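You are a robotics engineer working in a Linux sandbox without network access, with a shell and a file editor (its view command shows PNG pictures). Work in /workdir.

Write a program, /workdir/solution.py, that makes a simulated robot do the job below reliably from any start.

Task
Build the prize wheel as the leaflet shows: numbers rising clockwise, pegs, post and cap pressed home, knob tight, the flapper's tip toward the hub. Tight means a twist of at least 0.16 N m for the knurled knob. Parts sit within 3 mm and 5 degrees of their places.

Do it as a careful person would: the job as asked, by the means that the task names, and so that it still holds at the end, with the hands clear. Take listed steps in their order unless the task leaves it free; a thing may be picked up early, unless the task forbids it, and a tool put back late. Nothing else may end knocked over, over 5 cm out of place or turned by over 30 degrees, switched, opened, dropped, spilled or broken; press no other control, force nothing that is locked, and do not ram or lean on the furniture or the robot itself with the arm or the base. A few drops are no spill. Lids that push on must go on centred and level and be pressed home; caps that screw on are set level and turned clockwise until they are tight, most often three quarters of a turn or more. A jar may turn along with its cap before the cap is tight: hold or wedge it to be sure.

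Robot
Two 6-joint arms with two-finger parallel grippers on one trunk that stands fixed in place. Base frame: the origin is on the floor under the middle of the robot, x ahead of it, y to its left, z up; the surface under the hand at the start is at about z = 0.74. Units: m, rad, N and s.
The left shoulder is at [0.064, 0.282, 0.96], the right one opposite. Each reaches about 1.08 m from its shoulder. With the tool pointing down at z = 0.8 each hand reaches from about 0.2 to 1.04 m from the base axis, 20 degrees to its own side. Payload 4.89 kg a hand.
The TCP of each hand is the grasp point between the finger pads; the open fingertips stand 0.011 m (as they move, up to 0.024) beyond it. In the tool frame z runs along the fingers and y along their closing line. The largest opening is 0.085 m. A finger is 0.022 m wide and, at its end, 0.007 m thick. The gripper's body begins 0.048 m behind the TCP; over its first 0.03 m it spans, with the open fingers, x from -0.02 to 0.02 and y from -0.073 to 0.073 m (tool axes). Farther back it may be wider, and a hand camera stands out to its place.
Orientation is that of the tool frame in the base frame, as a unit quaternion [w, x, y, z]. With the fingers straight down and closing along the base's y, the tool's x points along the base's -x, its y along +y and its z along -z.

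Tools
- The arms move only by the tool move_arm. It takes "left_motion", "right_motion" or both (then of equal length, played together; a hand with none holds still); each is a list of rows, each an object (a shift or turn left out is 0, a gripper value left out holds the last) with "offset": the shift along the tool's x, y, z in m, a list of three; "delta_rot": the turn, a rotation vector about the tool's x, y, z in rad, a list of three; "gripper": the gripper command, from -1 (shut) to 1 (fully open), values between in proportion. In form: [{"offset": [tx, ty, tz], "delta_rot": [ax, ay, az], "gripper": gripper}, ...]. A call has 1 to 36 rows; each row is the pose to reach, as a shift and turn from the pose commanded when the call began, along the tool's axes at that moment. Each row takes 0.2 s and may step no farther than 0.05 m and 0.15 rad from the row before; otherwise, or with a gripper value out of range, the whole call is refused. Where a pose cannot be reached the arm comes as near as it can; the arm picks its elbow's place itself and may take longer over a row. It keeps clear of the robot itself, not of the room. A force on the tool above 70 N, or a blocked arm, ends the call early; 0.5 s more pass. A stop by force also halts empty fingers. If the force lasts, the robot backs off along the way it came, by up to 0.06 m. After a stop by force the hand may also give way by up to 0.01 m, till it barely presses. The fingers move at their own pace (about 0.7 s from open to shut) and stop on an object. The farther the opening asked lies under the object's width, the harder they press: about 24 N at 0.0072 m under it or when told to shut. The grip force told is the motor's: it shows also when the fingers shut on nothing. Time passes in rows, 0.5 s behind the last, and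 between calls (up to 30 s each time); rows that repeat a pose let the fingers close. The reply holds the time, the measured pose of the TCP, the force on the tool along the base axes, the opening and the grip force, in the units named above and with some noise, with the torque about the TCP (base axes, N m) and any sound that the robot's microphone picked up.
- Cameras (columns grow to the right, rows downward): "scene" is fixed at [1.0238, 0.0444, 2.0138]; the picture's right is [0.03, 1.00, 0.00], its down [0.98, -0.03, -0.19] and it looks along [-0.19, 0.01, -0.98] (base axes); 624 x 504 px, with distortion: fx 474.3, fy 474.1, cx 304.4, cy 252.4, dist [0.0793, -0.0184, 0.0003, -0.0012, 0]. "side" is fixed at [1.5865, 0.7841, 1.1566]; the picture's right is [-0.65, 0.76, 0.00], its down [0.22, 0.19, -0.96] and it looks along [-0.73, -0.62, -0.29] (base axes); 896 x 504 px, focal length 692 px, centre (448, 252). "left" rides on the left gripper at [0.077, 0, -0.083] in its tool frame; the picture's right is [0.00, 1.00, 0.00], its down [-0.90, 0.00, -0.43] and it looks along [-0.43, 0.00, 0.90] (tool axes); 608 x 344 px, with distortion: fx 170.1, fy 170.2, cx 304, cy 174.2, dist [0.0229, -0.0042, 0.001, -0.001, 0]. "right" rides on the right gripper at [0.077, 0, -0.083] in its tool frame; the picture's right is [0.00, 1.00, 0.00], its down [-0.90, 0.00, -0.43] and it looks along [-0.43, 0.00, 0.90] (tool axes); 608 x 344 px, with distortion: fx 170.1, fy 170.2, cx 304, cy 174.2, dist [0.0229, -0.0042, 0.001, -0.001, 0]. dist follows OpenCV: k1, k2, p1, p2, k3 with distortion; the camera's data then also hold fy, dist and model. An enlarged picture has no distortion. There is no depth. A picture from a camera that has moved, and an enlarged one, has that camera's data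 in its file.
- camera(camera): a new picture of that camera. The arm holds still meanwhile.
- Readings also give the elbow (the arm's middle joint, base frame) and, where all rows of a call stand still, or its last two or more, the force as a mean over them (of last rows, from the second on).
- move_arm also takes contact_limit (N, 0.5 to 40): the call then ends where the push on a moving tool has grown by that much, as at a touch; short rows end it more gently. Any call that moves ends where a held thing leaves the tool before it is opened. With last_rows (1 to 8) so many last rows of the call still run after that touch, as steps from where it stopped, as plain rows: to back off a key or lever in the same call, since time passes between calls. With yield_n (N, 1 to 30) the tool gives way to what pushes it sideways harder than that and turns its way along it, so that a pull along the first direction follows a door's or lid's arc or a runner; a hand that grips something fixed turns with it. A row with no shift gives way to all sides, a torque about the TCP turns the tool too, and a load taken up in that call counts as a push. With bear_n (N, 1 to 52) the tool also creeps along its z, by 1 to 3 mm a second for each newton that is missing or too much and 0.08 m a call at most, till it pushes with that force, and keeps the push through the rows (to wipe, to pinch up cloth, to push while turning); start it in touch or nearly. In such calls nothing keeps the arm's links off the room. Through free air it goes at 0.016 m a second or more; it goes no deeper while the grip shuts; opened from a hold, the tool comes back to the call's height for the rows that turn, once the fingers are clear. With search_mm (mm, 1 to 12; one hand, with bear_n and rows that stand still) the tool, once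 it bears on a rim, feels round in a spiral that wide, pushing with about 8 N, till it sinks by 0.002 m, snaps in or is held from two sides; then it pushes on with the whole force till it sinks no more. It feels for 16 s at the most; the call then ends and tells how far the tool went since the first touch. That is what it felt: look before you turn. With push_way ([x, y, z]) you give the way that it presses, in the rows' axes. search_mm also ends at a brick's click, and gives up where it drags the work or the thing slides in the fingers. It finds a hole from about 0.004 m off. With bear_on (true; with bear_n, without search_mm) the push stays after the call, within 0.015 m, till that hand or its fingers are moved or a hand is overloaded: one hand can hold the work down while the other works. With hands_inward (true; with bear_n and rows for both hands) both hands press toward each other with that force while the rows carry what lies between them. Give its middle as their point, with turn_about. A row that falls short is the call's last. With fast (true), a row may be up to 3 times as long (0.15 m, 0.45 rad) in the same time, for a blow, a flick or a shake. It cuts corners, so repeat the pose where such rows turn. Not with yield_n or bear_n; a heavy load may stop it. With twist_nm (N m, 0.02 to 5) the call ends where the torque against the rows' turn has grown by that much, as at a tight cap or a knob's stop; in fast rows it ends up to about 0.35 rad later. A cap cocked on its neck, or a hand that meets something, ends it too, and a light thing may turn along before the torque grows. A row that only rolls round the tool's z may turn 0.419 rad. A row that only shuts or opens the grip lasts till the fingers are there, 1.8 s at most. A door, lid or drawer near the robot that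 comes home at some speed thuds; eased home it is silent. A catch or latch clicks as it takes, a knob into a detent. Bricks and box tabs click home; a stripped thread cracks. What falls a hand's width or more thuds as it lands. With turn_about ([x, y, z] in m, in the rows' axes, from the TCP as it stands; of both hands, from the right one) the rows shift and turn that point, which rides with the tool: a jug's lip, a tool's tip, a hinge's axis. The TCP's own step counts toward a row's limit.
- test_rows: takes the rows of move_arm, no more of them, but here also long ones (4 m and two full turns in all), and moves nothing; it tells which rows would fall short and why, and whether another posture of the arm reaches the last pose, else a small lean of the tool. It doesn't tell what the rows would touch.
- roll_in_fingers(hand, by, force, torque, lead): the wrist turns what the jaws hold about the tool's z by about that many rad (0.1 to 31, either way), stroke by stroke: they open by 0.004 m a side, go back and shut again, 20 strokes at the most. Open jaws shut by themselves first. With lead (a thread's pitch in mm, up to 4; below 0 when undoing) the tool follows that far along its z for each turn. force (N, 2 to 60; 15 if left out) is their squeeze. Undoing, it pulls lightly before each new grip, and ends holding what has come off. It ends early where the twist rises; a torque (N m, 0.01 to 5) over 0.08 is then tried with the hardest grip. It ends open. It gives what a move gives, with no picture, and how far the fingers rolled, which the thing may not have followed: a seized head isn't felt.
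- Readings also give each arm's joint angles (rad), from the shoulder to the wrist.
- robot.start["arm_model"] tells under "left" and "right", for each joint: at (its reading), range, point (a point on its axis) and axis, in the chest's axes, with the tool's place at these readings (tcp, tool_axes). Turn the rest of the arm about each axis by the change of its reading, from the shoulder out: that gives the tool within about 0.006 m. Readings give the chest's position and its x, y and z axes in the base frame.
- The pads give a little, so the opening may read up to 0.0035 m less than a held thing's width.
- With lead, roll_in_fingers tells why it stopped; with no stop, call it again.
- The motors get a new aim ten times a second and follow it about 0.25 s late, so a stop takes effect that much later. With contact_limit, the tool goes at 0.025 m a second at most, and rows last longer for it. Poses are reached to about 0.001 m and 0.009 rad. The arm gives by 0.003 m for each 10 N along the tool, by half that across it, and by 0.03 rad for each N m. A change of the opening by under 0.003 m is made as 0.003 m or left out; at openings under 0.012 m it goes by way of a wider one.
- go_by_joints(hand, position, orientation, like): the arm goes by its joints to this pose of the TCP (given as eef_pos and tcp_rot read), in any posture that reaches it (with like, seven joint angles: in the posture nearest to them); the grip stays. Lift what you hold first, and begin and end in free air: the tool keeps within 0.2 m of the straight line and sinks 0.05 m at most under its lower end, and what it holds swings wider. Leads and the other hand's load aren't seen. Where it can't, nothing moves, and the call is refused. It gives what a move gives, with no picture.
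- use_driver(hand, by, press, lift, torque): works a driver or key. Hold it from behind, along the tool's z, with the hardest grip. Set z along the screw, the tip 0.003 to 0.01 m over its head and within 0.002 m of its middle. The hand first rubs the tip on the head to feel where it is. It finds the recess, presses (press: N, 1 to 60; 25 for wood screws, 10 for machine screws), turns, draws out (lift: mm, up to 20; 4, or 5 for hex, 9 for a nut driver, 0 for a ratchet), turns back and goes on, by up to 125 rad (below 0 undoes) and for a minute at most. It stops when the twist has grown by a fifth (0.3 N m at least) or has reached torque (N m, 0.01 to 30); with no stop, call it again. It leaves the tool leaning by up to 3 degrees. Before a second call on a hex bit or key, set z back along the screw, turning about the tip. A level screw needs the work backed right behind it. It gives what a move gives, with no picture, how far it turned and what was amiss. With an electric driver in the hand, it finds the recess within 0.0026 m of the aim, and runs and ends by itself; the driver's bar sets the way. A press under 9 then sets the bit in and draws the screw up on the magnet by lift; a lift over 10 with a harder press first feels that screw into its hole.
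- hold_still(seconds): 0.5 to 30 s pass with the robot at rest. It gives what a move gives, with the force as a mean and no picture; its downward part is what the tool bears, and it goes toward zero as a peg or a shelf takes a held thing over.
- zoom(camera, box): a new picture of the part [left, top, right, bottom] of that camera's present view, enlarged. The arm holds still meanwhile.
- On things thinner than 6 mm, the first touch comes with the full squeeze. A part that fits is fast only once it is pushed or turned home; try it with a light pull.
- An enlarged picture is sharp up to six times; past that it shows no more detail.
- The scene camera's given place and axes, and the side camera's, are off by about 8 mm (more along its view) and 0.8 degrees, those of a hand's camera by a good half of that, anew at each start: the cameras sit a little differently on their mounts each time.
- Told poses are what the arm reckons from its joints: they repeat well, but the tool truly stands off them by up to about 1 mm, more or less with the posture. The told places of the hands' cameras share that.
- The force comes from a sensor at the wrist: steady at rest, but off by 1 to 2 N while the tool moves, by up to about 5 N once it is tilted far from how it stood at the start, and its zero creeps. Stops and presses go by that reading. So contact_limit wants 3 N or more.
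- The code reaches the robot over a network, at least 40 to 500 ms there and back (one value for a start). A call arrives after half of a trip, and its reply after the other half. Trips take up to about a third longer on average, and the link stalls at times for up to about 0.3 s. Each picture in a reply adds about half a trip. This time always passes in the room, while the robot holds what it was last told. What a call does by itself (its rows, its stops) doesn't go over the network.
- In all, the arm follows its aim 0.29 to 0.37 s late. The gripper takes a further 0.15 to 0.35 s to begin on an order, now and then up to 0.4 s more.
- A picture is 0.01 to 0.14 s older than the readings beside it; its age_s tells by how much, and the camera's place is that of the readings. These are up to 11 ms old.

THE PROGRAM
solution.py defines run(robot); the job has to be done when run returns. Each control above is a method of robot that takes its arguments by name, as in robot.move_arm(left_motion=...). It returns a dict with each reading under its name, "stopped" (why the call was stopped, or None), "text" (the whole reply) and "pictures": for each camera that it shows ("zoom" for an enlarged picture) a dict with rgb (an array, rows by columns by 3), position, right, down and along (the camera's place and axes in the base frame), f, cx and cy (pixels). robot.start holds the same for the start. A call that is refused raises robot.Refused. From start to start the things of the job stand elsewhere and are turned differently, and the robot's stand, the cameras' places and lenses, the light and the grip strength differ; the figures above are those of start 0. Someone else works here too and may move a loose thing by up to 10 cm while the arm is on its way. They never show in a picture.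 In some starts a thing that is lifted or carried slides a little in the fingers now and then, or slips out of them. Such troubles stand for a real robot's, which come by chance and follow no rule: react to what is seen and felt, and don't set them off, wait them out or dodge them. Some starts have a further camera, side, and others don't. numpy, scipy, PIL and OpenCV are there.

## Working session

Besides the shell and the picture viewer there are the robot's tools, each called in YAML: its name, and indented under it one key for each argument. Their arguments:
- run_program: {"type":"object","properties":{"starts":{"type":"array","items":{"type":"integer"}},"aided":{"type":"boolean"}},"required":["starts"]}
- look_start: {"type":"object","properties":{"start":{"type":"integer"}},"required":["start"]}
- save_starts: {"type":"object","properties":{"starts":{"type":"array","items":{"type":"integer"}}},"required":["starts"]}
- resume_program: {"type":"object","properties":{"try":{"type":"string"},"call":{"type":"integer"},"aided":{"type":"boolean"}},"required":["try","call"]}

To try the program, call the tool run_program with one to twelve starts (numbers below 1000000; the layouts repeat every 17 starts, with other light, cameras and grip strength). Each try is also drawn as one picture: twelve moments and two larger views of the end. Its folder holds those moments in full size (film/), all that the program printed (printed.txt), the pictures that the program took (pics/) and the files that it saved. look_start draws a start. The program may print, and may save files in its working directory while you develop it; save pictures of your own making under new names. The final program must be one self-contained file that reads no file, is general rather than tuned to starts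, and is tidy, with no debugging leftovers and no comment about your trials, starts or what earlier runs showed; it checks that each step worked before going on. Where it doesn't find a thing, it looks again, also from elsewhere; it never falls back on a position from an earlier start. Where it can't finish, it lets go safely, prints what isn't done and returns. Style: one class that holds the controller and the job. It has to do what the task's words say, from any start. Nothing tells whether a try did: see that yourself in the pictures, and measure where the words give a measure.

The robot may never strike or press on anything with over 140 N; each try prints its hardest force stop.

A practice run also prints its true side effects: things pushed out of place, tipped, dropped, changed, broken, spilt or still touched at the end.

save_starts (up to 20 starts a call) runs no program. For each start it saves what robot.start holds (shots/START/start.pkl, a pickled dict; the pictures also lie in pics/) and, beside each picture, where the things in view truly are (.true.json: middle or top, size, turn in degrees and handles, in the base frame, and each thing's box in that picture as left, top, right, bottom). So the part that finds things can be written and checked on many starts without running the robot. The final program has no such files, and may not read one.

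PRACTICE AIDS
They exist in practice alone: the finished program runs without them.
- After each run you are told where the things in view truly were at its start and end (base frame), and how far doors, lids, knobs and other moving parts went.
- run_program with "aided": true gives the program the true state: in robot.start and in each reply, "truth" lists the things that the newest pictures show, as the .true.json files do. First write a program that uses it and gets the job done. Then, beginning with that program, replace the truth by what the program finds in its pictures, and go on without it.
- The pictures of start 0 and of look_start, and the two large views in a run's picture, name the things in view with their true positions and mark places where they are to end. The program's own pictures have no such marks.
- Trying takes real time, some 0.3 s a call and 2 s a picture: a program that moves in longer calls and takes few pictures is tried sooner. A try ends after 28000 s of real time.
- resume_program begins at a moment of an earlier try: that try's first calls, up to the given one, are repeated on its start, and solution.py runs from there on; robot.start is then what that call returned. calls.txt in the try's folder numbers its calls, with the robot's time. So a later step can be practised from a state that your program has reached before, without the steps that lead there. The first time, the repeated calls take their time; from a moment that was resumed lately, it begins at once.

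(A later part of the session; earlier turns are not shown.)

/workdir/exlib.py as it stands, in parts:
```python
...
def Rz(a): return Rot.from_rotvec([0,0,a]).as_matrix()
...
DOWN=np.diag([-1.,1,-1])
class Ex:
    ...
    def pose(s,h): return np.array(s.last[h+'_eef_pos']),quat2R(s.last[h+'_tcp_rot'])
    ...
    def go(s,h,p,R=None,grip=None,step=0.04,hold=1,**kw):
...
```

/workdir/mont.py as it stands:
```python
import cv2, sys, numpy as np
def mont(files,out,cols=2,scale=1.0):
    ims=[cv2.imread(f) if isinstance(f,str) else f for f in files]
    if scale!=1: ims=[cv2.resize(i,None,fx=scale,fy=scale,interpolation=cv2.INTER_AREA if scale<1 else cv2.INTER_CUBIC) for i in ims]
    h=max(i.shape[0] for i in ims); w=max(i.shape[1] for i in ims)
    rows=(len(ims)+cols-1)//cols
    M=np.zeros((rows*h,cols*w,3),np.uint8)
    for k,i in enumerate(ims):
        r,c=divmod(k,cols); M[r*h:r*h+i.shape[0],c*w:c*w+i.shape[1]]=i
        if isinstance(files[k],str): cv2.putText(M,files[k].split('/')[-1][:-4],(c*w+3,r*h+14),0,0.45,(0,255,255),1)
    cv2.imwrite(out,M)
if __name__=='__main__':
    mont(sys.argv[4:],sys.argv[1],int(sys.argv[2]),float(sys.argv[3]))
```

```bash
cd /workdir; P=runs/003_start0/pics; head -30 runs/003_start0/printed.txt | cut -c1-900; ls $P | grep png | tr '\n' ' '; python3 mont.py view/a.png 3 1 $P/001_scene.png $P/003_left.png $P/004_zoom.png $P/005_zoom.png $P/009_zoom.png $P/013_zoom.png $P/015_zoom.png $P/019_left.png; python3 mont.py view/b.png 2 1 $P/002_side.png $P/006_zoom.png $P/016_zoom.png $P/017_zoom.png
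```

```text
left go [0.42 0.45 1.1 ] err [ 0.1 -0.3 -0.3] [0.002 0.    0.   ] F [0.4, -0.1, -0.4] w 0.0852 0.0 None t 2.3 real 1.0 []
time: 2.3
left_eef_pos: [0.4201, 0.4497, 1.0997]
left_tcp_rot: [0.0, 0.0, 1.0, -0.001]
left_force: [0.4, -0.1, -0.4]
left_ft_torque: [0.01, 0.05, 0.0]
left_width: 0.0852
left_finger_force: 0.0
left_joint angles: [-0.464, -0.377, 0.0, 1.981, 1.604, 1.569, -0.464]
left_elbow: [-0.0771, 0.3439, 1.3552]
right_eef_pos: [0.5412, -0.1444, 1.0589]
right_tcp_rot: [0.0, 0.0, 1.0, 0.001]
right_force: [-0.2, 0.5, -0.1]
right_ft_torque: [-0.06, -0.01, -0.04]
right_width: 0.0852
right_finger_force: 0.0
right_joint angles: [0.276, 0.129, 0.0, 1.649, 1.778, 1.571, 0.276]
right_elbow: [0.1099, -0.3979, 1.3819]
left joints allow a turn about the tool's z of: [2.443, -3.491]
chest position: [-0.0, -0.0002, 0.9599]
chest axes: [[1.0, 0.0001, -0.0001], [-0.0001, 1.0, 0.0], [0.0001, 0.0, 1.0]]
dict_keys(['stopped', 'text', 'time', 'left_eef_pos', 'left_tcp_rot', 'left_force', 'left_ft_torque', 'left_width', 'left_finger_force', 'left_joint angles', 'left_elbow', 'right_eef_pos', 'right_tcp_rot', 'right_force', 'right_ft_torque', 'right_width', 'right_finger_force', 'right_joint angles', 'right_elbow', "left joints allow a turn about the tool's z of", 'chest position', 'chest axes', 'pictures'])
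right go [ 0.42 -0.45  1.1 ] err [-0.4  0.2  0. ] [-0.002  0.     0.   ] F [-0.6, 0.7, -0.3] w 0.0852 0.0 None t 5.1 real 1.2 []
1.254094123840332 taken dict_keys(['stopped', 'text', 'taken', 'pictures'])
left go [0.7  0.2  1.05] err [-0.3  0.1 -0.1] [0.    0.002 0.   ] F [-0.4, -0.6, 0.4] w 0.0852 0.0 None t 8.3 real 1.2 []
left go [0.72 0.   0.9 ] err [0.4 0.2 0.7] [0.    0.002 0.   ] F [0.2, 0.1, -0.3] w 0.0852 0.0 None t 10.6 real 0.9 []
taken
2.02 times; it has an f, cx and cy of its own 0.4681515693664551
{'position': array([6.438e-01, 2.000e-04, 9.830e-01]), 'right': array([1.0e-04, 1.0e+00, 1.9e-03]), 'down': array([ 9.029e-01, -9.000e-04,  4.299e-01]), 'along': array([ 0.4299,  0.0016, -0.9029]), 'f': 343.8, 'cx': 303.2, 'cy': 177.4, 'age_s': 0.045}
left go [0.72 0.   0.9 ] err [ 0.3  0.4 -0.5] [0. 0. 0.] F [-0.4, 0.0, 0.1] w 0.0852 0.0 None t 12.6 real 0.7 []
000_left.png 000_right.png 000_scene.png 000_side.png 004_scene.png 005_side.png 009_left.png 010_zoom.png 012_zoom.png 013_zoom.png 015_zoom.png 016_zoom.png 019_zoom.png 020_zoom.png 022_zoom.png 023_zoom.png 025_zoom.png 026_zoom.png 029_zoom.png 030_zoom.png 035_zoom.png 036_side.png 037_left.png [ WARN:0@0.009] global loadsave.cpp:275 findDecoder imread_('runs/003_start0/pics/001_scene.png'): can't open/read file: check file path/integrity
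[ WARN:0@0.009] global loadsave.cpp:275 findDecoder imread_('runs/003_start0/pics/003_left.png'): can't open/read file: check file path/integrity
[ WARN:0@0.009] global loadsave.cpp:275 findDecoder imread_('runs/003_start0/pics/004_zoom.png'): can't open/read file: check file path/integrity
[ WARN:0@0.009] global loadsave.cpp:275 findDecoder imread_('runs/003_start0/pics/005_zoom.png'): can't open/read file: check file path/integrity
[ WARN:0@0.009] global loadsave.cpp:275 findDecoder imread_('runs/003_start0/pics/009_zoom.png'): can't open/read file: check file path/integrity
[ WARN:0@0.031] global loadsave.cpp:275 findDecoder imread_('runs/003_start0/pics/019_left.png'): can't open/read file: check file path/integrity
Traceback (most recent call last):
  File "/workdir/mont.py", line 13, in <module>
    mont(sys.argv[4:],sys.argv[1],int(sys.argv[2]),float(sys.argv[3]))
    ~~~~^^^^^^^^^^^^^^^^^^^^^^^^^^^^^^^^^^^^^^^^^^^^^^^^^^^^^^^^^^^^^^
  File "/workdir/mont.py", line 5, in mont
    h=max(i.shape[0] for i in ims); w=max(i.shape[1] for i in ims)
  File "/workdir/mont.py", line 5, in <genexpr>
    h=max(i.shape[0] for i in ims); w=max(i.shape[1] for i in ims)
          ^^^^^^^
AttributeError: 'NoneType' object has no attribute 'shape'
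[ WARN:0@0.005] global loadsave.cpp:275 findDecoder imread_('runs/003_start0/pics/002_side.png'): can't open/read file: check file path/integrity
[ WARN:0@0.005] global loadsave.cpp:275 findDecoder imread_('runs/003_start0/pics/006_zoom.png'): can't open/read file: check file path/integrity
[ WARN:0@0.018] global loadsave.cpp:275 findDecoder imread_('runs/003_start0/pics/017_zoom.png'): can't open/read file: check file path/integrity
Traceback (most recent call last):
  File "/workdir/mont.py", line 13, in <module>
    mont(sys.argv[4:],sys.argv[1],int(sys.argv[2]),float(sys.argv[3]))
    ~~~~^^^^^^^^^^^^^^^^^^^^^^^^^^^^^^^^^^^^^^^^^^^^^^^^^^^^^^^^^^^^^^
  File "/workdir/mont.py", line 5, in mont
    h=max(i.shape[0] for i in ims); w=max(i.shape[1] for i in ims)
  File "/workdir/mont.py", line 5, in <genexpr>
    h=max(i.shape[0] for i in ims); w=max(i.shape[1] for i in ims)
          ^^^^^^^
AttributeError: 'NoneType' object has no attribute 'shape'
```

View /workdir/view/a.png

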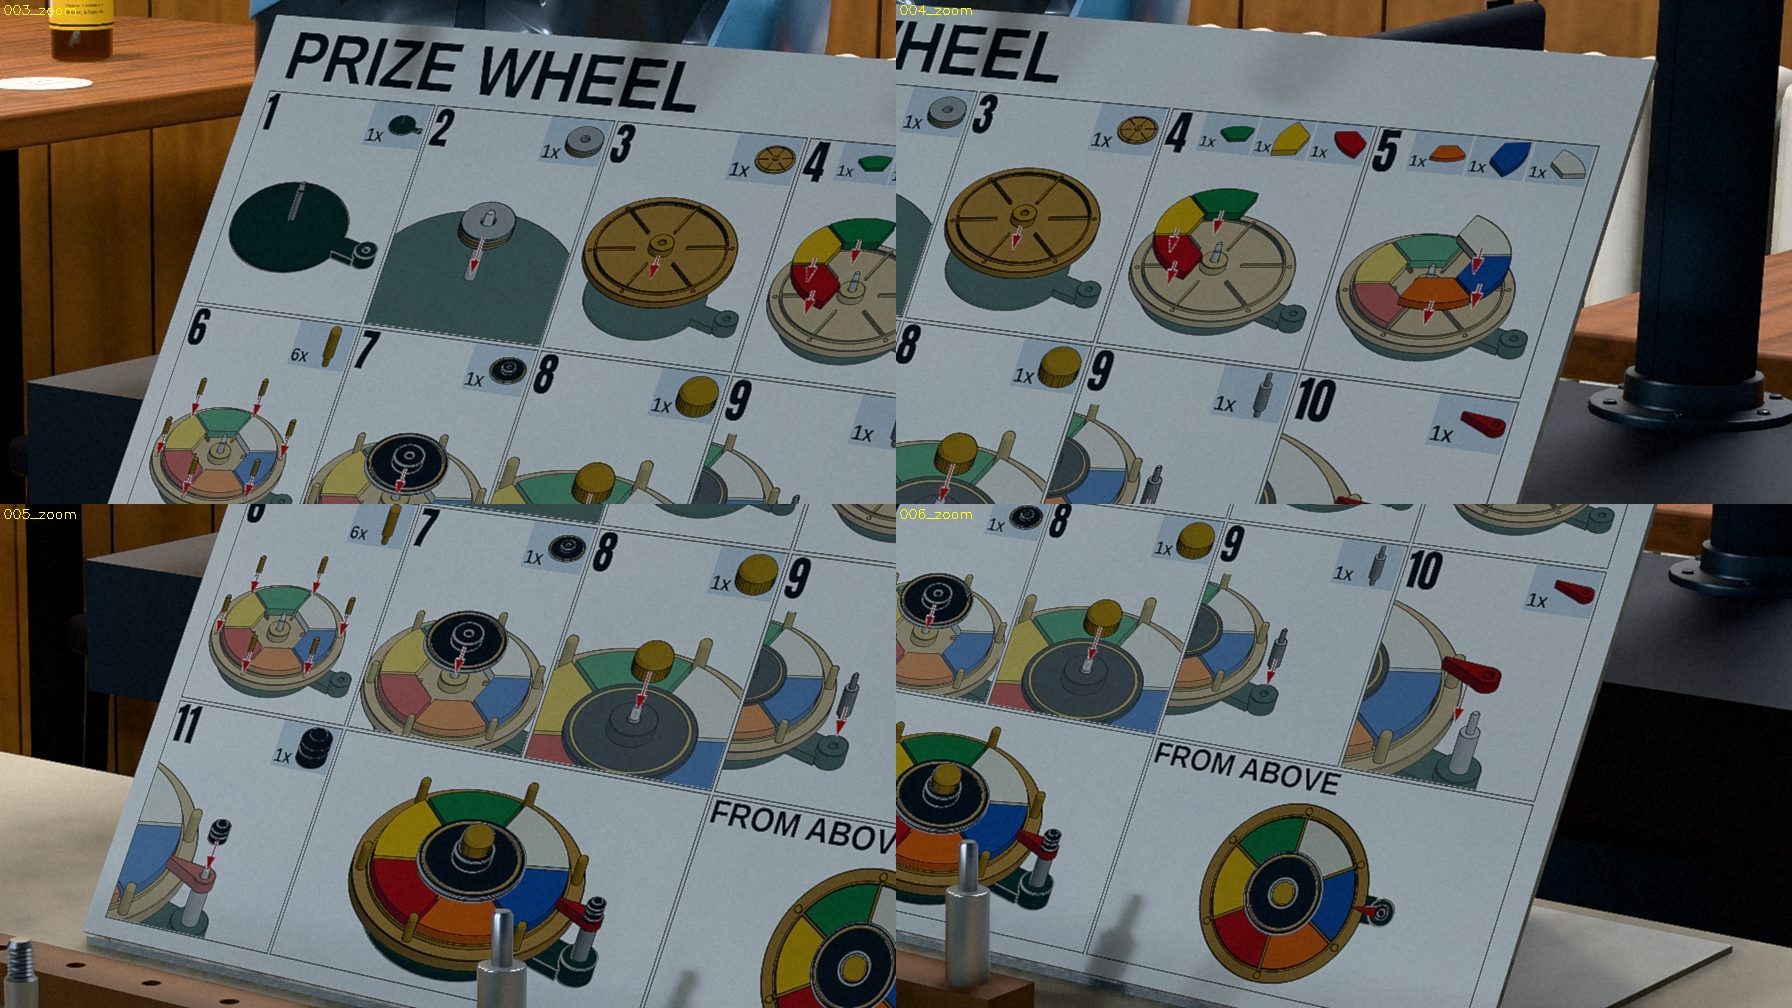

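View /workdir/view/b.png

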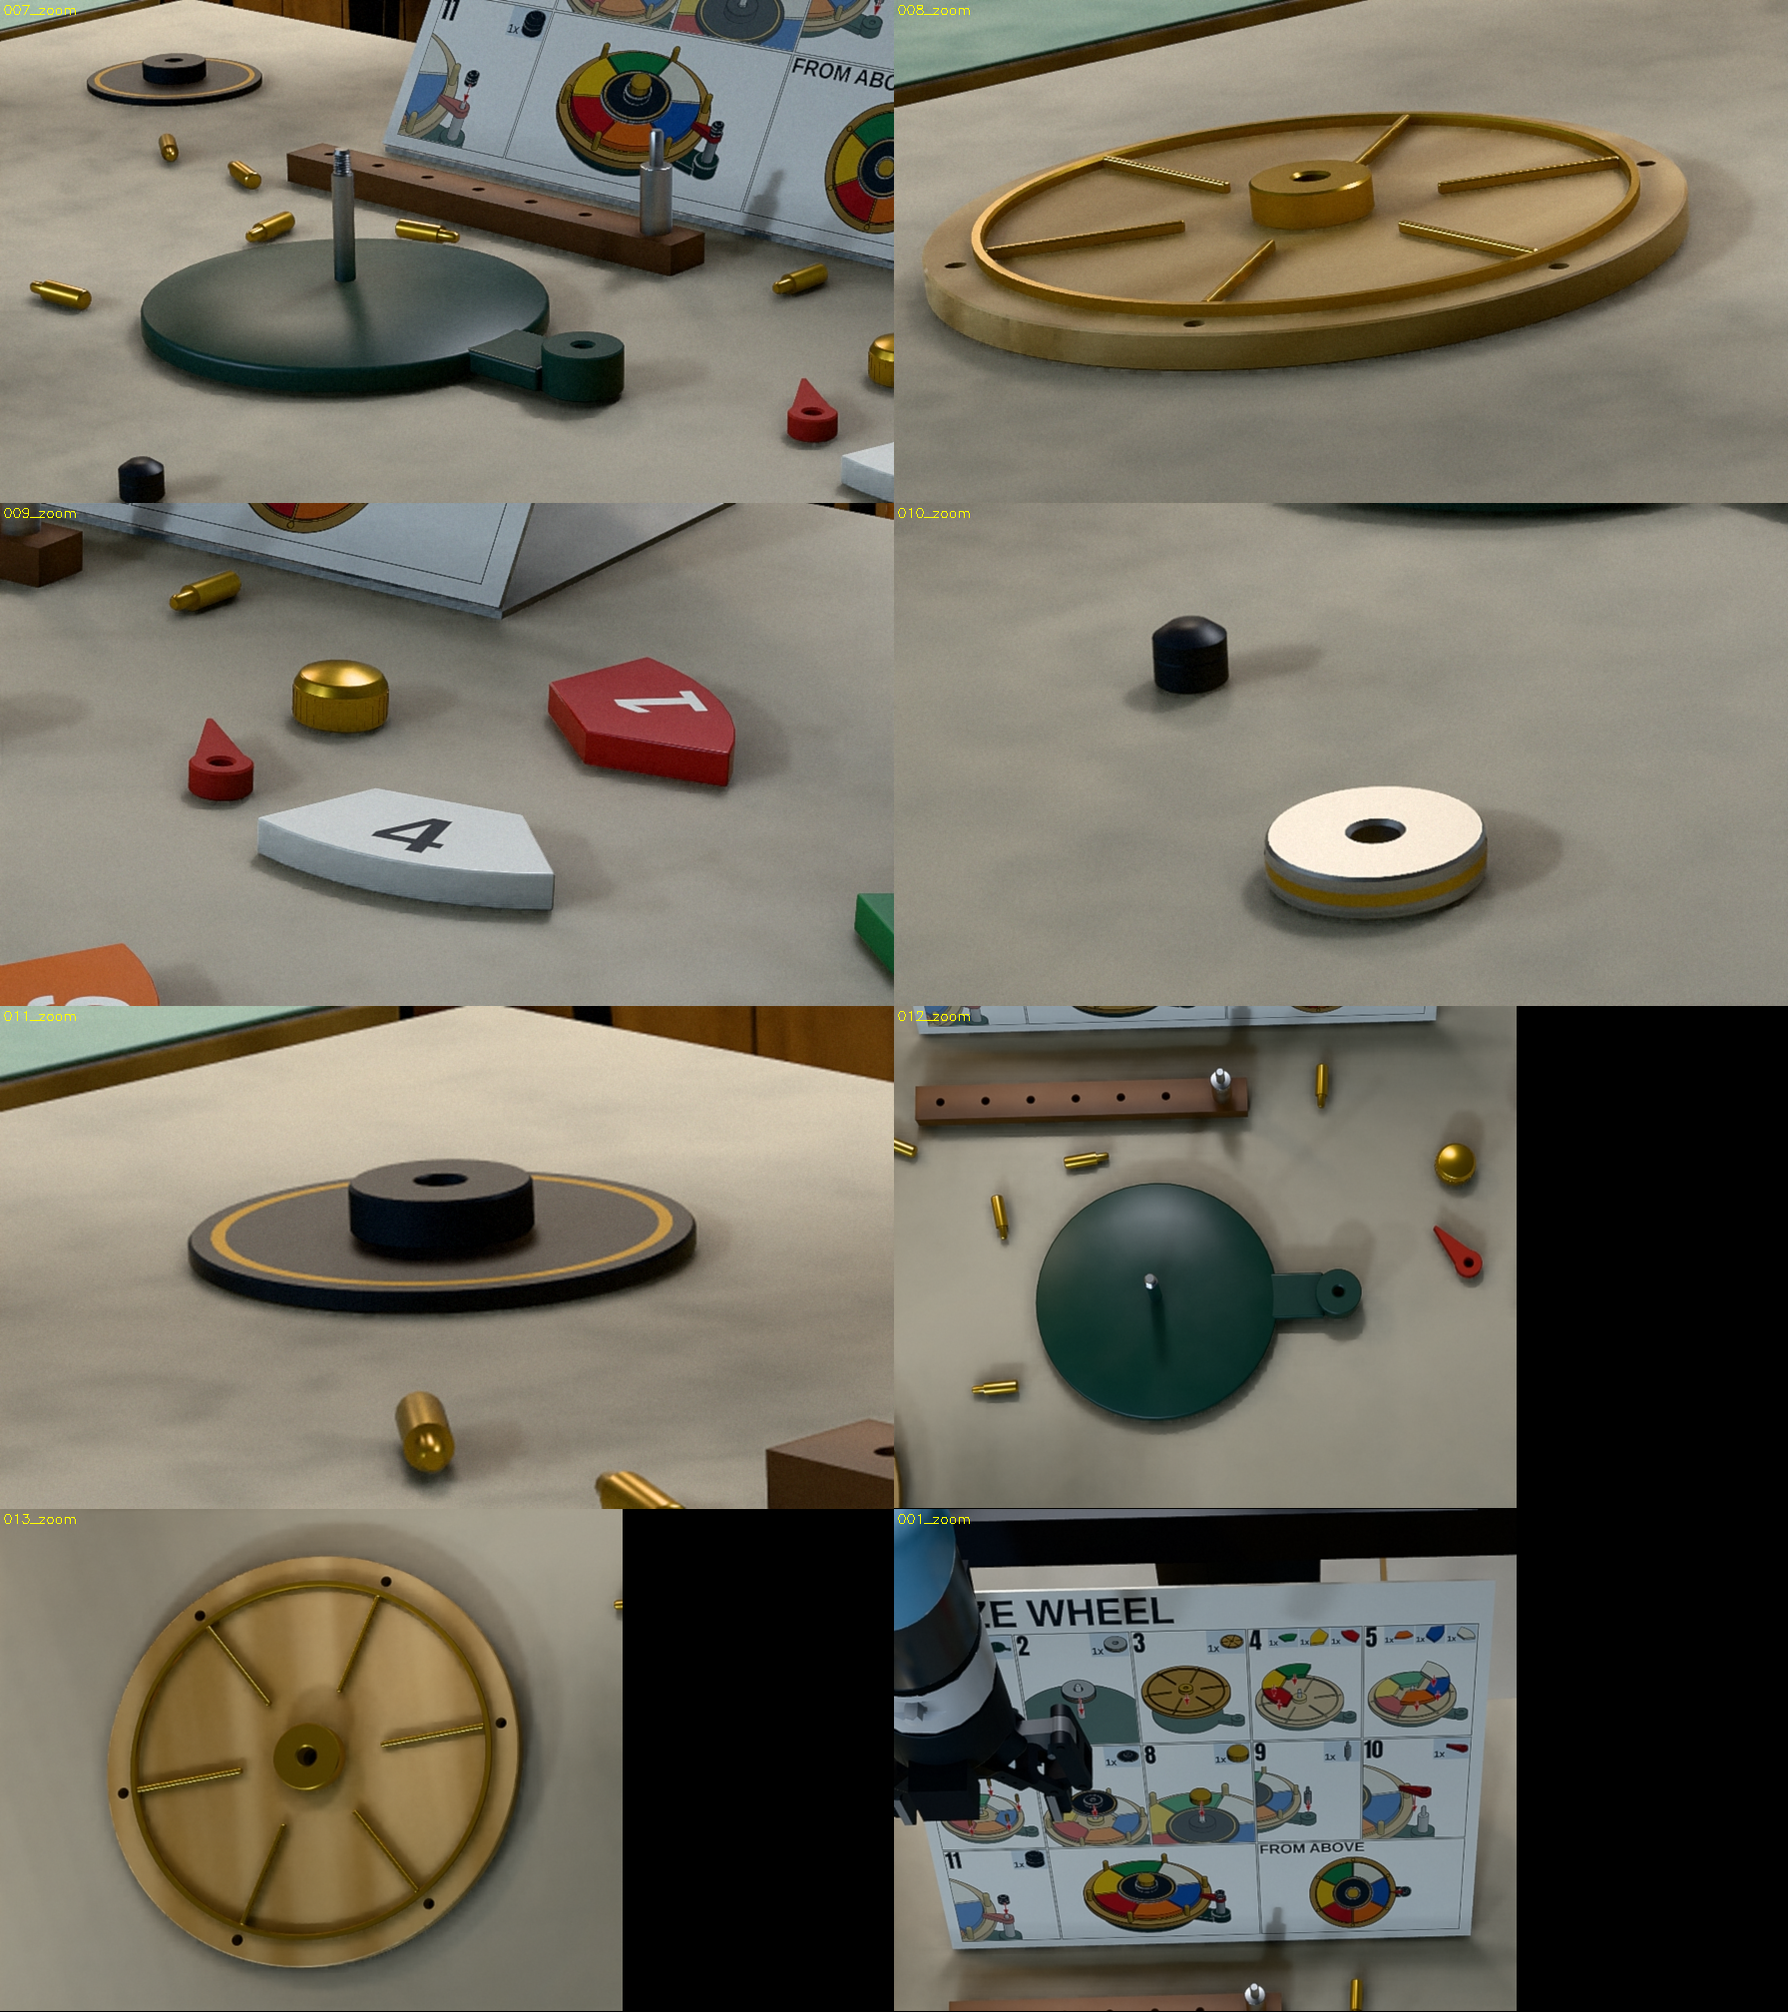

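```bash
cd /workdir; P=runs/003_start0/pics; python3 mont.py view/c.png 2 1 $P/009_left.png $P/010_zoom.png $P/012_zoom.png $P/019_zoom.png $P/025_zoom.png $P/029_zoom.png; python3 mont.py view/d.png 2 0.7 $P/005_side.png $P/013_zoom.png $P/030_zoom.png $P/035_zoom.png; cat $P/029_zoom.json; cat runs/003_start0/calls.txt | head -12
```

```text
{"position": [0.6429, -0.0007, 0.9828], "right": [-0.0001, 1.0, 0.0017], "down": [0.9028, -0.0007, 0.4301], "along": [0.4301, 0.0015, -0.9028], "f": 345.4, "cx": 303.2, "cy": 49.8, "age_s": 0.048}1 2.3 s move_arm
2 5.1 s move_arm
3 5.2 s camera
4 5.3 s camera
5 8.3 s move_arm
6 10.6 s move_arm
7 10.7 s camera
8 10.8 s zoom
9 12.6 s move_arm
10 12.7 s zoom
11 12.8 s zoom
12 15.2 s move_arm
```

View /workdir/view/c.png

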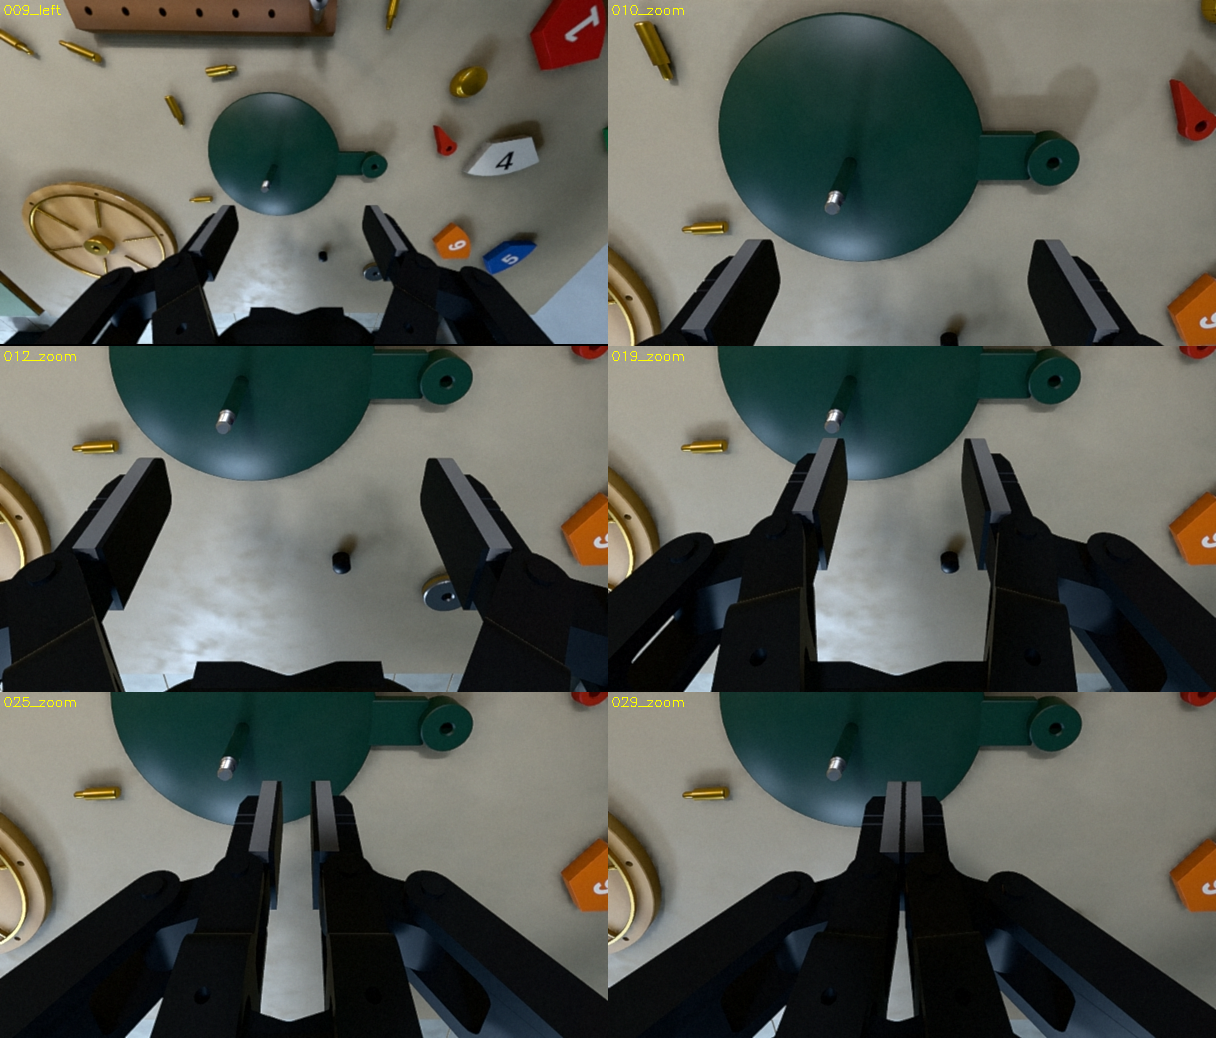

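View /workdir/view/d.png

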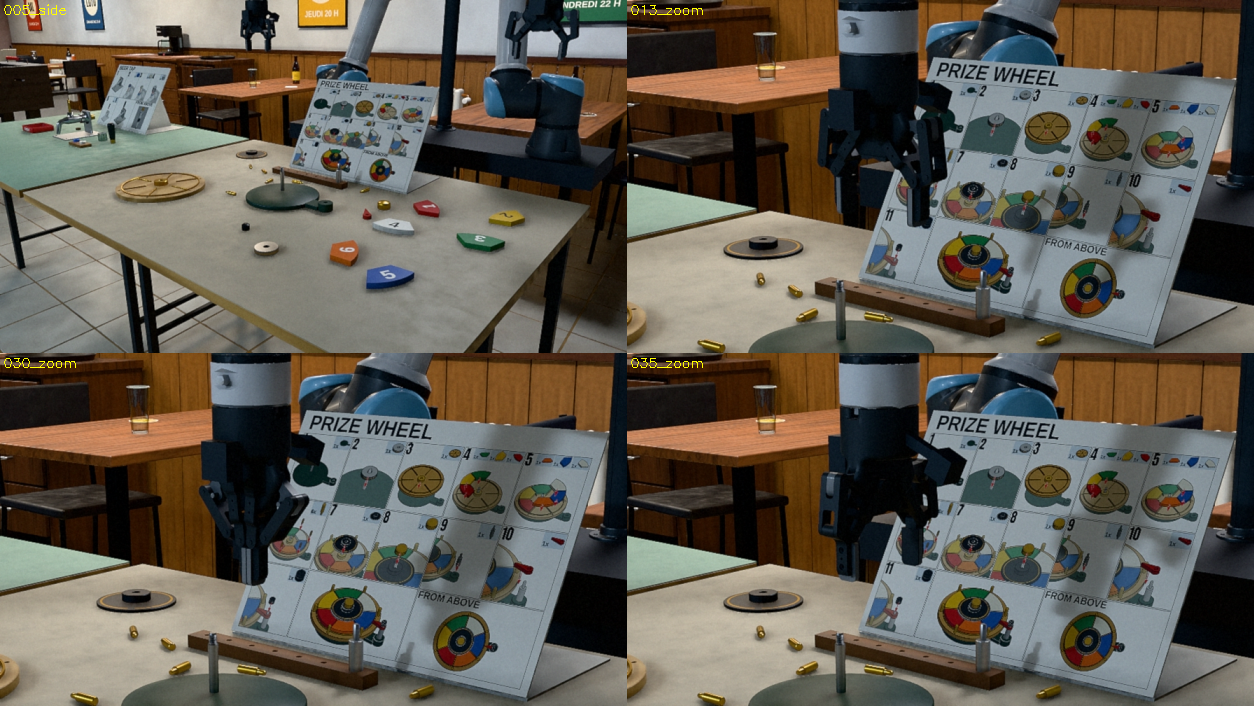

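```bash
cd /workdir; cat > geo.py <<'EOF'
import json, numpy as np, cv2
def load(f):
    d=json.load(open(f[:-4]+'.json')); d={k:(np.array(v) if isinstance(v,list) else v) for k,v in d.items()}
    d['rgb']=cv2.imread(f)[:,:,::-1].copy(); return d
def ray(c,u,v):
    x=(u-c['cx'])/c['f']; y=(v-c['cy'])/c.get('fy',c['f'])
    if 'dist' in c:
        x,y=cv2.undistortPoints(np.array([[[x,y]]]),np.eye(3),c['dist'])[0,0]
    d=c['right']*x+c['down']*y+c['along']; return d/np.linalg.norm(d)
def onz(c,u,v,z):
    d=ray(c,u,v); return c['position']+d*(z-c['position'][2])/d[2]
def tri(obs):
    A=np.zeros((3,3)); b=np.zeros(3)
    for c,u,v in obs:
        d=ray(c,u,v); M=np.eye(3)-np.outer(d,d); A+=M; b+=M@c['position']
    return np.linalg.solve(A,b)
EOF
python3 -c "
from geo import *
np.set_printoptions(precision=3,suppress=True)
P='runs/002_start0/pics/'
a=load(P+'002_zoom.png'); b=load(P+'001_zoom.png'); c=load(P+'012_zoom.png'); d=load(P+'007_zoom.png')
print('TR',tri([(a,737,57),(b,601,71)]))
print('BR',tri([(a,600,503),(b,578,426)]))
print('BL',tri([(a,104,392),(b,59,440)]))
print('back',onz(a,738,440,0.735))
print('spindle',tri([(d,342,151),(c,257,273)]))
print('socket',tri([(d,583,345),(c,445,286)]))
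print('post',tri([(d,658,130),(c,327,66)]))
print('rack',tri([(d,288,152),(c,22,115)]),tri([(d,705,233),(c,353,72)]))
print('base',onz(c,262,295,0.75), 'wheel', onz(load(P+'013_zoom.png'),307,247,0.764))
"
cat exlib.py > solution.py; cat >> solution.py <<'EOF'
def run(robot):
    e=Ex(robot); log=[]
    def shot(cam,tag,box=None):
        r=robot.camera(camera=cam) if box is None else robot.zoom(camera=cam,box=[float(b) for b in box])
        p=r['pictures'][cam if box is None else 'zoom']
        log.append(dict(tag=tag,cam=cam,pic=p,pose=e.pose(cam) if cam in('left','right') else None,w=e.last.get(cam+'_width')))
        return p
    def zoomat(h,tag,P,rad):
        p,R=e.pose(h); c=R.T@(np.array(P)-p)-[0.077,0,-0.083]
        x=c[1]; y=c@[-0.903,0,-0.43]; z=c@[-0.43,0,0.903]
        u=304+170*x/z; v=174+170*y/z; s=max(29,170*rad/z)
        shot(h,tag,[max(0,u-s*1.767),max(0,v-s),min(608,u+s*1.767),min(344,v+s)])
    e.go('left',[0.42,0.45,1.1],DOWN); e.go('right',[0.42,-0.45,1.1],DOWN)
    def orbit(h,P,rad,tag,yaws,z,back=0.0):
        for y in yaws:
            R=Rz(y)@DOWN
            e.go(h,np.array([P[0],P[1],z])+R@[-back,0,0],R,hold=2)
            shot(h,tag); zoomat(h,tag,P,rad)
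    e.go('left',[0.7,0.2,1.05],DOWN)
    B=[0.735,-0.035,0.76]
    orbit('left',B,0.1,'base',[0,-1,-2,-1,0,1,2,1],0.88,0.0)
    orbit('left',B,0.1,'base',[0,-1,-2,-1,0,1,2,1],0.96,0.05)
    e.go('left',[0.7,0.1,0.9],DOWN)
    orbit('left',[0.735,0.10,0.76],0.03,'socket',[0,1.2,0,-1.2],0.83)
    e.go('left',[0.65,0.05,0.9],Rz(-1.5)@DOWN)
    orbit('left',[0.578,0.022,0.78],0.04,'post',[-1.5,-2.2],0.86)
    e.go('left',[0.7,0.2,0.9],Rz(-1)@DOWN)
    for tag,P,rad in [('flapper',[0.706,0.197,0.745],0.035),('knob',[0.63,0.197,0.75],0.03),('red',[0.587,0.289,0.746],0.06),('white',[0.73,0.288,0.746],0.06),('orange',[0.903,0.281,0.746],0.06)]:
        orbit('left',P,rad,tag,[-1.2,0,1.2,2.2,0.5],0.83)
    for y in [0,0.5,-0.5]:
        e.go('left',[0.9,0.17,0.84],Rz(y)@DOWN); zoomat('left','bearing',[0.986,0.152,0.745],0.04)
    for y in [0,0.5,-0.5,-1.2]:
        e.go('left',[0.86,0.06,0.83],Rz(y)@DOWN); zoomat('left','cap',[0.93,0.04,0.745],0.04); shot('left','cap')
    e.go('left',[0.7,0.3,1.05],DOWN); e.go('left',[0.42,0.45,1.1],DOWN)
    e.go('right',[0.7,-0.35,1.0],DOWN)
    orbit('right',[0.892,-0.356,0.752],0.13,'wheel',[0,-1,-2,-1,0,1,2,1],0.9)
    orbit('right',[0.892,-0.356,0.752],0.05,'hub',[0,-1.3,0,1.3],0.83)
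    orbit('right',[0.805,-0.167,0.745],0.03,'peg',[1.3,0,-1.3,-2.3,-1],0.82)
    e.go('right',[0.7,-0.2,0.92],DOWN)
    orbit('right',B,0.1,'base',[0,-1,-2,-1,0,1,2,1],0.88,0.0)
    e.go('right',[0.65,-0.2,0.9],Rz(1.5)@DOWN)
    orbit('right',[0.58,-0.12,0.76],0.1,'rack',[1.5,2.2],0.87)
    e.go('right',[0.65,-0.4,0.9],DOWN)
    orbit('right',[0.48,-0.439,0.748],0.07,'cover',[0,1,2,1,0,-1],0.84)
    pickle.dump(log,open('metro.pkl','wb'))
EOF
```

```text
TR [0.375 0.187 1.008]
BR [0.524 0.189 0.751]
BL [ 0.521 -0.231  0.747]
back [0.279 0.175 0.735]
spindle [ 0.749 -0.042  0.827]
socket [0.75  0.099 0.766]
post [0.586 0.013 0.811]
rack [ 0.599 -0.231  0.76 ] [0.572 0.033 0.759]
base [ 0.759 -0.052  0.75 ] wheel [ 0.909 -0.368  0.764]
```

```bash
cd /workdir; sed -i 's/B=\[0.735,-0.035,0.76\]/B=[0.742,-0.04,0.76]/; s/\[0.735,0.10,0.76\]/[0.738,0.105,0.76]/; s/\[0.578,0.022,0.78\]/[0.574,0.022,0.78]/' solution.py
```

```text
(no output)
```

run_program:
  starts: [0]

```text
start 0: the program ran to its end; ended at 295 s after 270 calls; force stops 0; side effects: none; picture: runs/004_start0/film.png
truly, at the start (base frame, m): thrust bearing middle [0.986, 0.152, 0.745], turned -78.0 degrees; wooden wheel middle [0.892, -0.356, 0.752], turned -171.0 degrees; red segment middle [0.587, 0.289, 0.746], turned -137.0 degrees; yellow segment middle [0.529, 0.459, 0.746], turned -18.0 degrees; green segment middle [0.694, 0.461, 0.746], turned -76.0 degrees; white segment middle [0.73, 0.288, 0.746], turned 101.0 degrees; blue segment middle [0.933, 0.394, 0.746], turned 153.0 degrees; orange segment middle [0.903, 0.281, 0.746], turned -147.0 degrees; hub cover middle [0.48, -0.439, 0.748], turned 178.0 degrees; red flapper middle [0.706, 0.197, 0.745],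 turned 40.0 degrees; brass peg middle [0.805, -0.167, 0.745], turned 94.0 degrees; brass peg middle [0.597, -0.317, 0.745], turned -128.0 degrees; brass peg middle [0.566, 0.095, 0.745], turned 177.0 degrees; brass peg middle [0.668, -0.164, 0.745], turned -170.0 degrees; brass peg middle [0.622, -0.095, 0.745], turned -81.0 degrees; brass peg middle [0.606, -0.248, 0.745], turned 66.0 degrees
truly, at the end (base frame, m): thrust bearing middle [0.986, 0.152, 0.745], turned -78.0 degrees; wooden wheel middle [0.897, -0.298, 0.752], turned -169.0 degrees; red segment middle [0.587, 0.289, 0.746], turned -137.0 degrees; yellow segment middle [0.529, 0.459, 0.746], turned -18.0 degrees; green segment middle [0.694, 0.461, 0.746], turned -76.0 degrees; white segment middle [0.73, 0.288, 0.746], turned 101.0 degrees; blue segment middle [0.933, 0.394, 0.746], turned 153.0 degrees; orange segment middle [0.903, 0.281, 0.746], turned -147.0 degrees; hub cover middle [0.48, -0.439, 0.748], turned 178.0 degrees; red flapper middle [0.706, 0.197, 0.745], turned 40.0 degrees; brass peg middle [0.805, -0.167, 0.745], turned 94.0 degrees; brass peg middle [0.597, -0.317, 0.745], turned -128.0 degrees; brass peg middle [0.566, 0.095, 0.745], turned 177.0 degrees; brass peg middle [0.668, -0.164, 0.745], turned -170.0 degrees; brass peg middle [0.622, -0.095, 0.745], turned -81.0 degrees; brass peg middle [0.606, -0.248, 0.745], turned 66.0 degrees
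 err [ 0.3 -0.6 -0.2] [ 0.002 -0.006 -0.006] F [-0.2, 0.3, -0.4] w 0.0852 0.1 None t 243.8 real 1.3 []
right go [ 0.742 -0.04   0.88 ] err [ 0.8 -0.1 -0.1] [-0.002  0.006  0.006] F [-0.3, 0.1, 0.2] w 0.0852 0.1 None t 245.9 real 1.3 []
right go [ 0.742 -0.04   0.88 ] err [-0.2 -0.1 -0.5] [ 0.0018 -0.001  -0.0011] F [0.1, 0.2, -0.2] w 0.0852 0.0 None t 249.0 real 1.4 []
right go [ 0.742 -0.04   0.88 ] err [-0.1 -0.1  0.6] [-0.0017 -0.0011  0.0011] F [-0.3, 0.3, 0.4] w 0.0852 0.1 None t 252.1 real 1.2 []
right go [ 0.742 -0.04   0.88 ] err [ 0.   0.1 -0.4] [-0.0045  0.0002 -0.0056] F [-0.1, 0.2, 0.1] w 0.0852 0.1 None t 255.1 real 1.6 []
right go [ 0.742 -0.04   0.88 ] err [0.1 0.2 0. ] [0.002 0.004 0.004] F [-0.5, -0.2, 0.2] w 0.0852 0.1 None t 258.1 real 1.3 []
right go [ 0.742 -0.04   0.88 ] err [0.3 0.1 0. ] [-0.0002  0.0045  0.0011] F [-0.2, 0.4, -0.1] w 0.0852 0.2 None t 261.1 real 1.2 []
right go [ 0.742 -0.04   0.88 ] err [-0.3 -0.2  0.3] [ 0.0061 -0.0016 -0.0028] F [0.4, 0.0, 0.2] w 0.0852 0.0 None t 264.1 real 1.3 []
right go [ 0.742 -0.04   0.88 ] err [-0.1 -0.1 -0.1] [-0.0018 -0.001   0.0029] F [-0.2, -0.4, 0.8] w 0.0852 0.0 None t 267.2 real 1.6 []
right go [ 0.65 -0.2   0.9 ] err [-0.5  0.4  0.1] [0.0043 0.0013 0.0027] F [-0.2, 0.4, 0.0] w 0.0852 0.0 None t 269.4 real 1.0 []
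right go [ 0.58 -0.12  0.87] err [ 0.1 -0.4  0.2] [-0.0056  0.003  -0.0043] F [0.1, -0.9, 0.3] w 0.0852 0.1 None t 271.1 real 0.8 []
right go [ 0.58 -0.12  0.87] err [-0.1 -0.3  0.2] [ 0.0036 -0.0018  0.0009] F [-0.5, 0.3, 0.4] w 0.0852 0.0 None t 273.5 real 1.1 []
right go [ 0.65 -0.4   0.9 ] err [ 0.4 -0.1  0.6] [ 0.     0.    -0.002] F [0.1, 0.5, -0.1] w 0.0852 0.0 None t 277.9 real 1.9 []
right go [ 0.48  -0.439  0.84 ] err [ 0.1  0.2 -0.1] [ 0.     0.    -0.004] F [0.0, 0.3, 0.2] w 0.0852 0.1 None t 280.0 real 1.0 []
right go [ 0.48  -0.439  0.84 ] err [ 0.2  0.3 -0.1] [0.     0.     0.0056] F [0.5, 0.2, 0.2] w 0.0852 0.0 None t 283.1 real 1.5 []
right go [ 0.48  -0.439  0.84 ] err [-0.3  0.   0.1] [ 0.      0.     -0.0028] F [-0.5, 0.2, -0.1] w 0.0852 0.1 None t 286.1 real 1.3 []
right go [ 0.48  -0.439  0.84 ] err [-0.4  0.   0.2] [0.     0.     0.0011] F [-0.5, -0.4, 0.2] w 0.0852 0.1 None t 289.1 real 1.6 []
right go [ 0.48  -0.439  0.84 ] err [0.5 0.  0.1] [0.002 0.    0.004] F [-0.1, 0.0, 0.1] w 0.0852 0.1 None t 292.1 real 1.7 []
right go [ 0.48  -0.439  0.84 ] err [ 0.   0.  -0.1] [0.0027 0.0008 0.0016] F [-0.5, -0.1, 0.1] w 0.0852 0.0 None t 295.1 real 1.6 []
```

```bash
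cd /workdir; ls runs/004_start0; python3 -c "
import pickle, cv2, numpy as np
from mont import mont
L=pickle.load(open('runs/004_start0/metro.pkl','rb'))
from itertools import groupby
k=0
for t,g in groupby(L,key=lambda d:(d['tag'],d['cam'])):
    n=len(list(g)); print(t,k,n); k+=n
def sel(tag,i): 
    x=[(j,d) for j,d in enumerate(L) if d['tag']==tag and 'dist' not in d['pic']][i]
    im=x[1]['pic']['rgb'][:,::1,::-1].copy(); cv2.putText(im,str(x[0]),(3,14),0,0.5,(0,255,255),1); return im
mont([sel('socket',1),sel('post',0),sel('flapper',0),sel('knob',1),sel('white',1),sel('bearing',0),sel('cap',0),sel('wheel',0),sel('hub',0),sel('peg',1),sel('rack',0),sel('cover',0)],'view/a.png',3)
"
```

```text
calls.txt
film
film.png
metro.pkl
pics
printed.txt
solution.py
('base', 'left') 0 32
('socket', 'left') 32 8
('post', 'left') 40 4
('flapper', 'left') 44 10
('knob', 'left') 54 10
('red', 'left') 64 10
('white', 'left') 74 10
('orange', 'left') 84 10
('bearing', 'left') 94 3
('cap', 'left') 97 8
('wheel', 'right') 105 16
('hub', 'right') 121 8
('peg', 'right') 129 10
('base', 'right') 139 16
('rack', 'right') 155 4
('cover', 'right') 159 12
```

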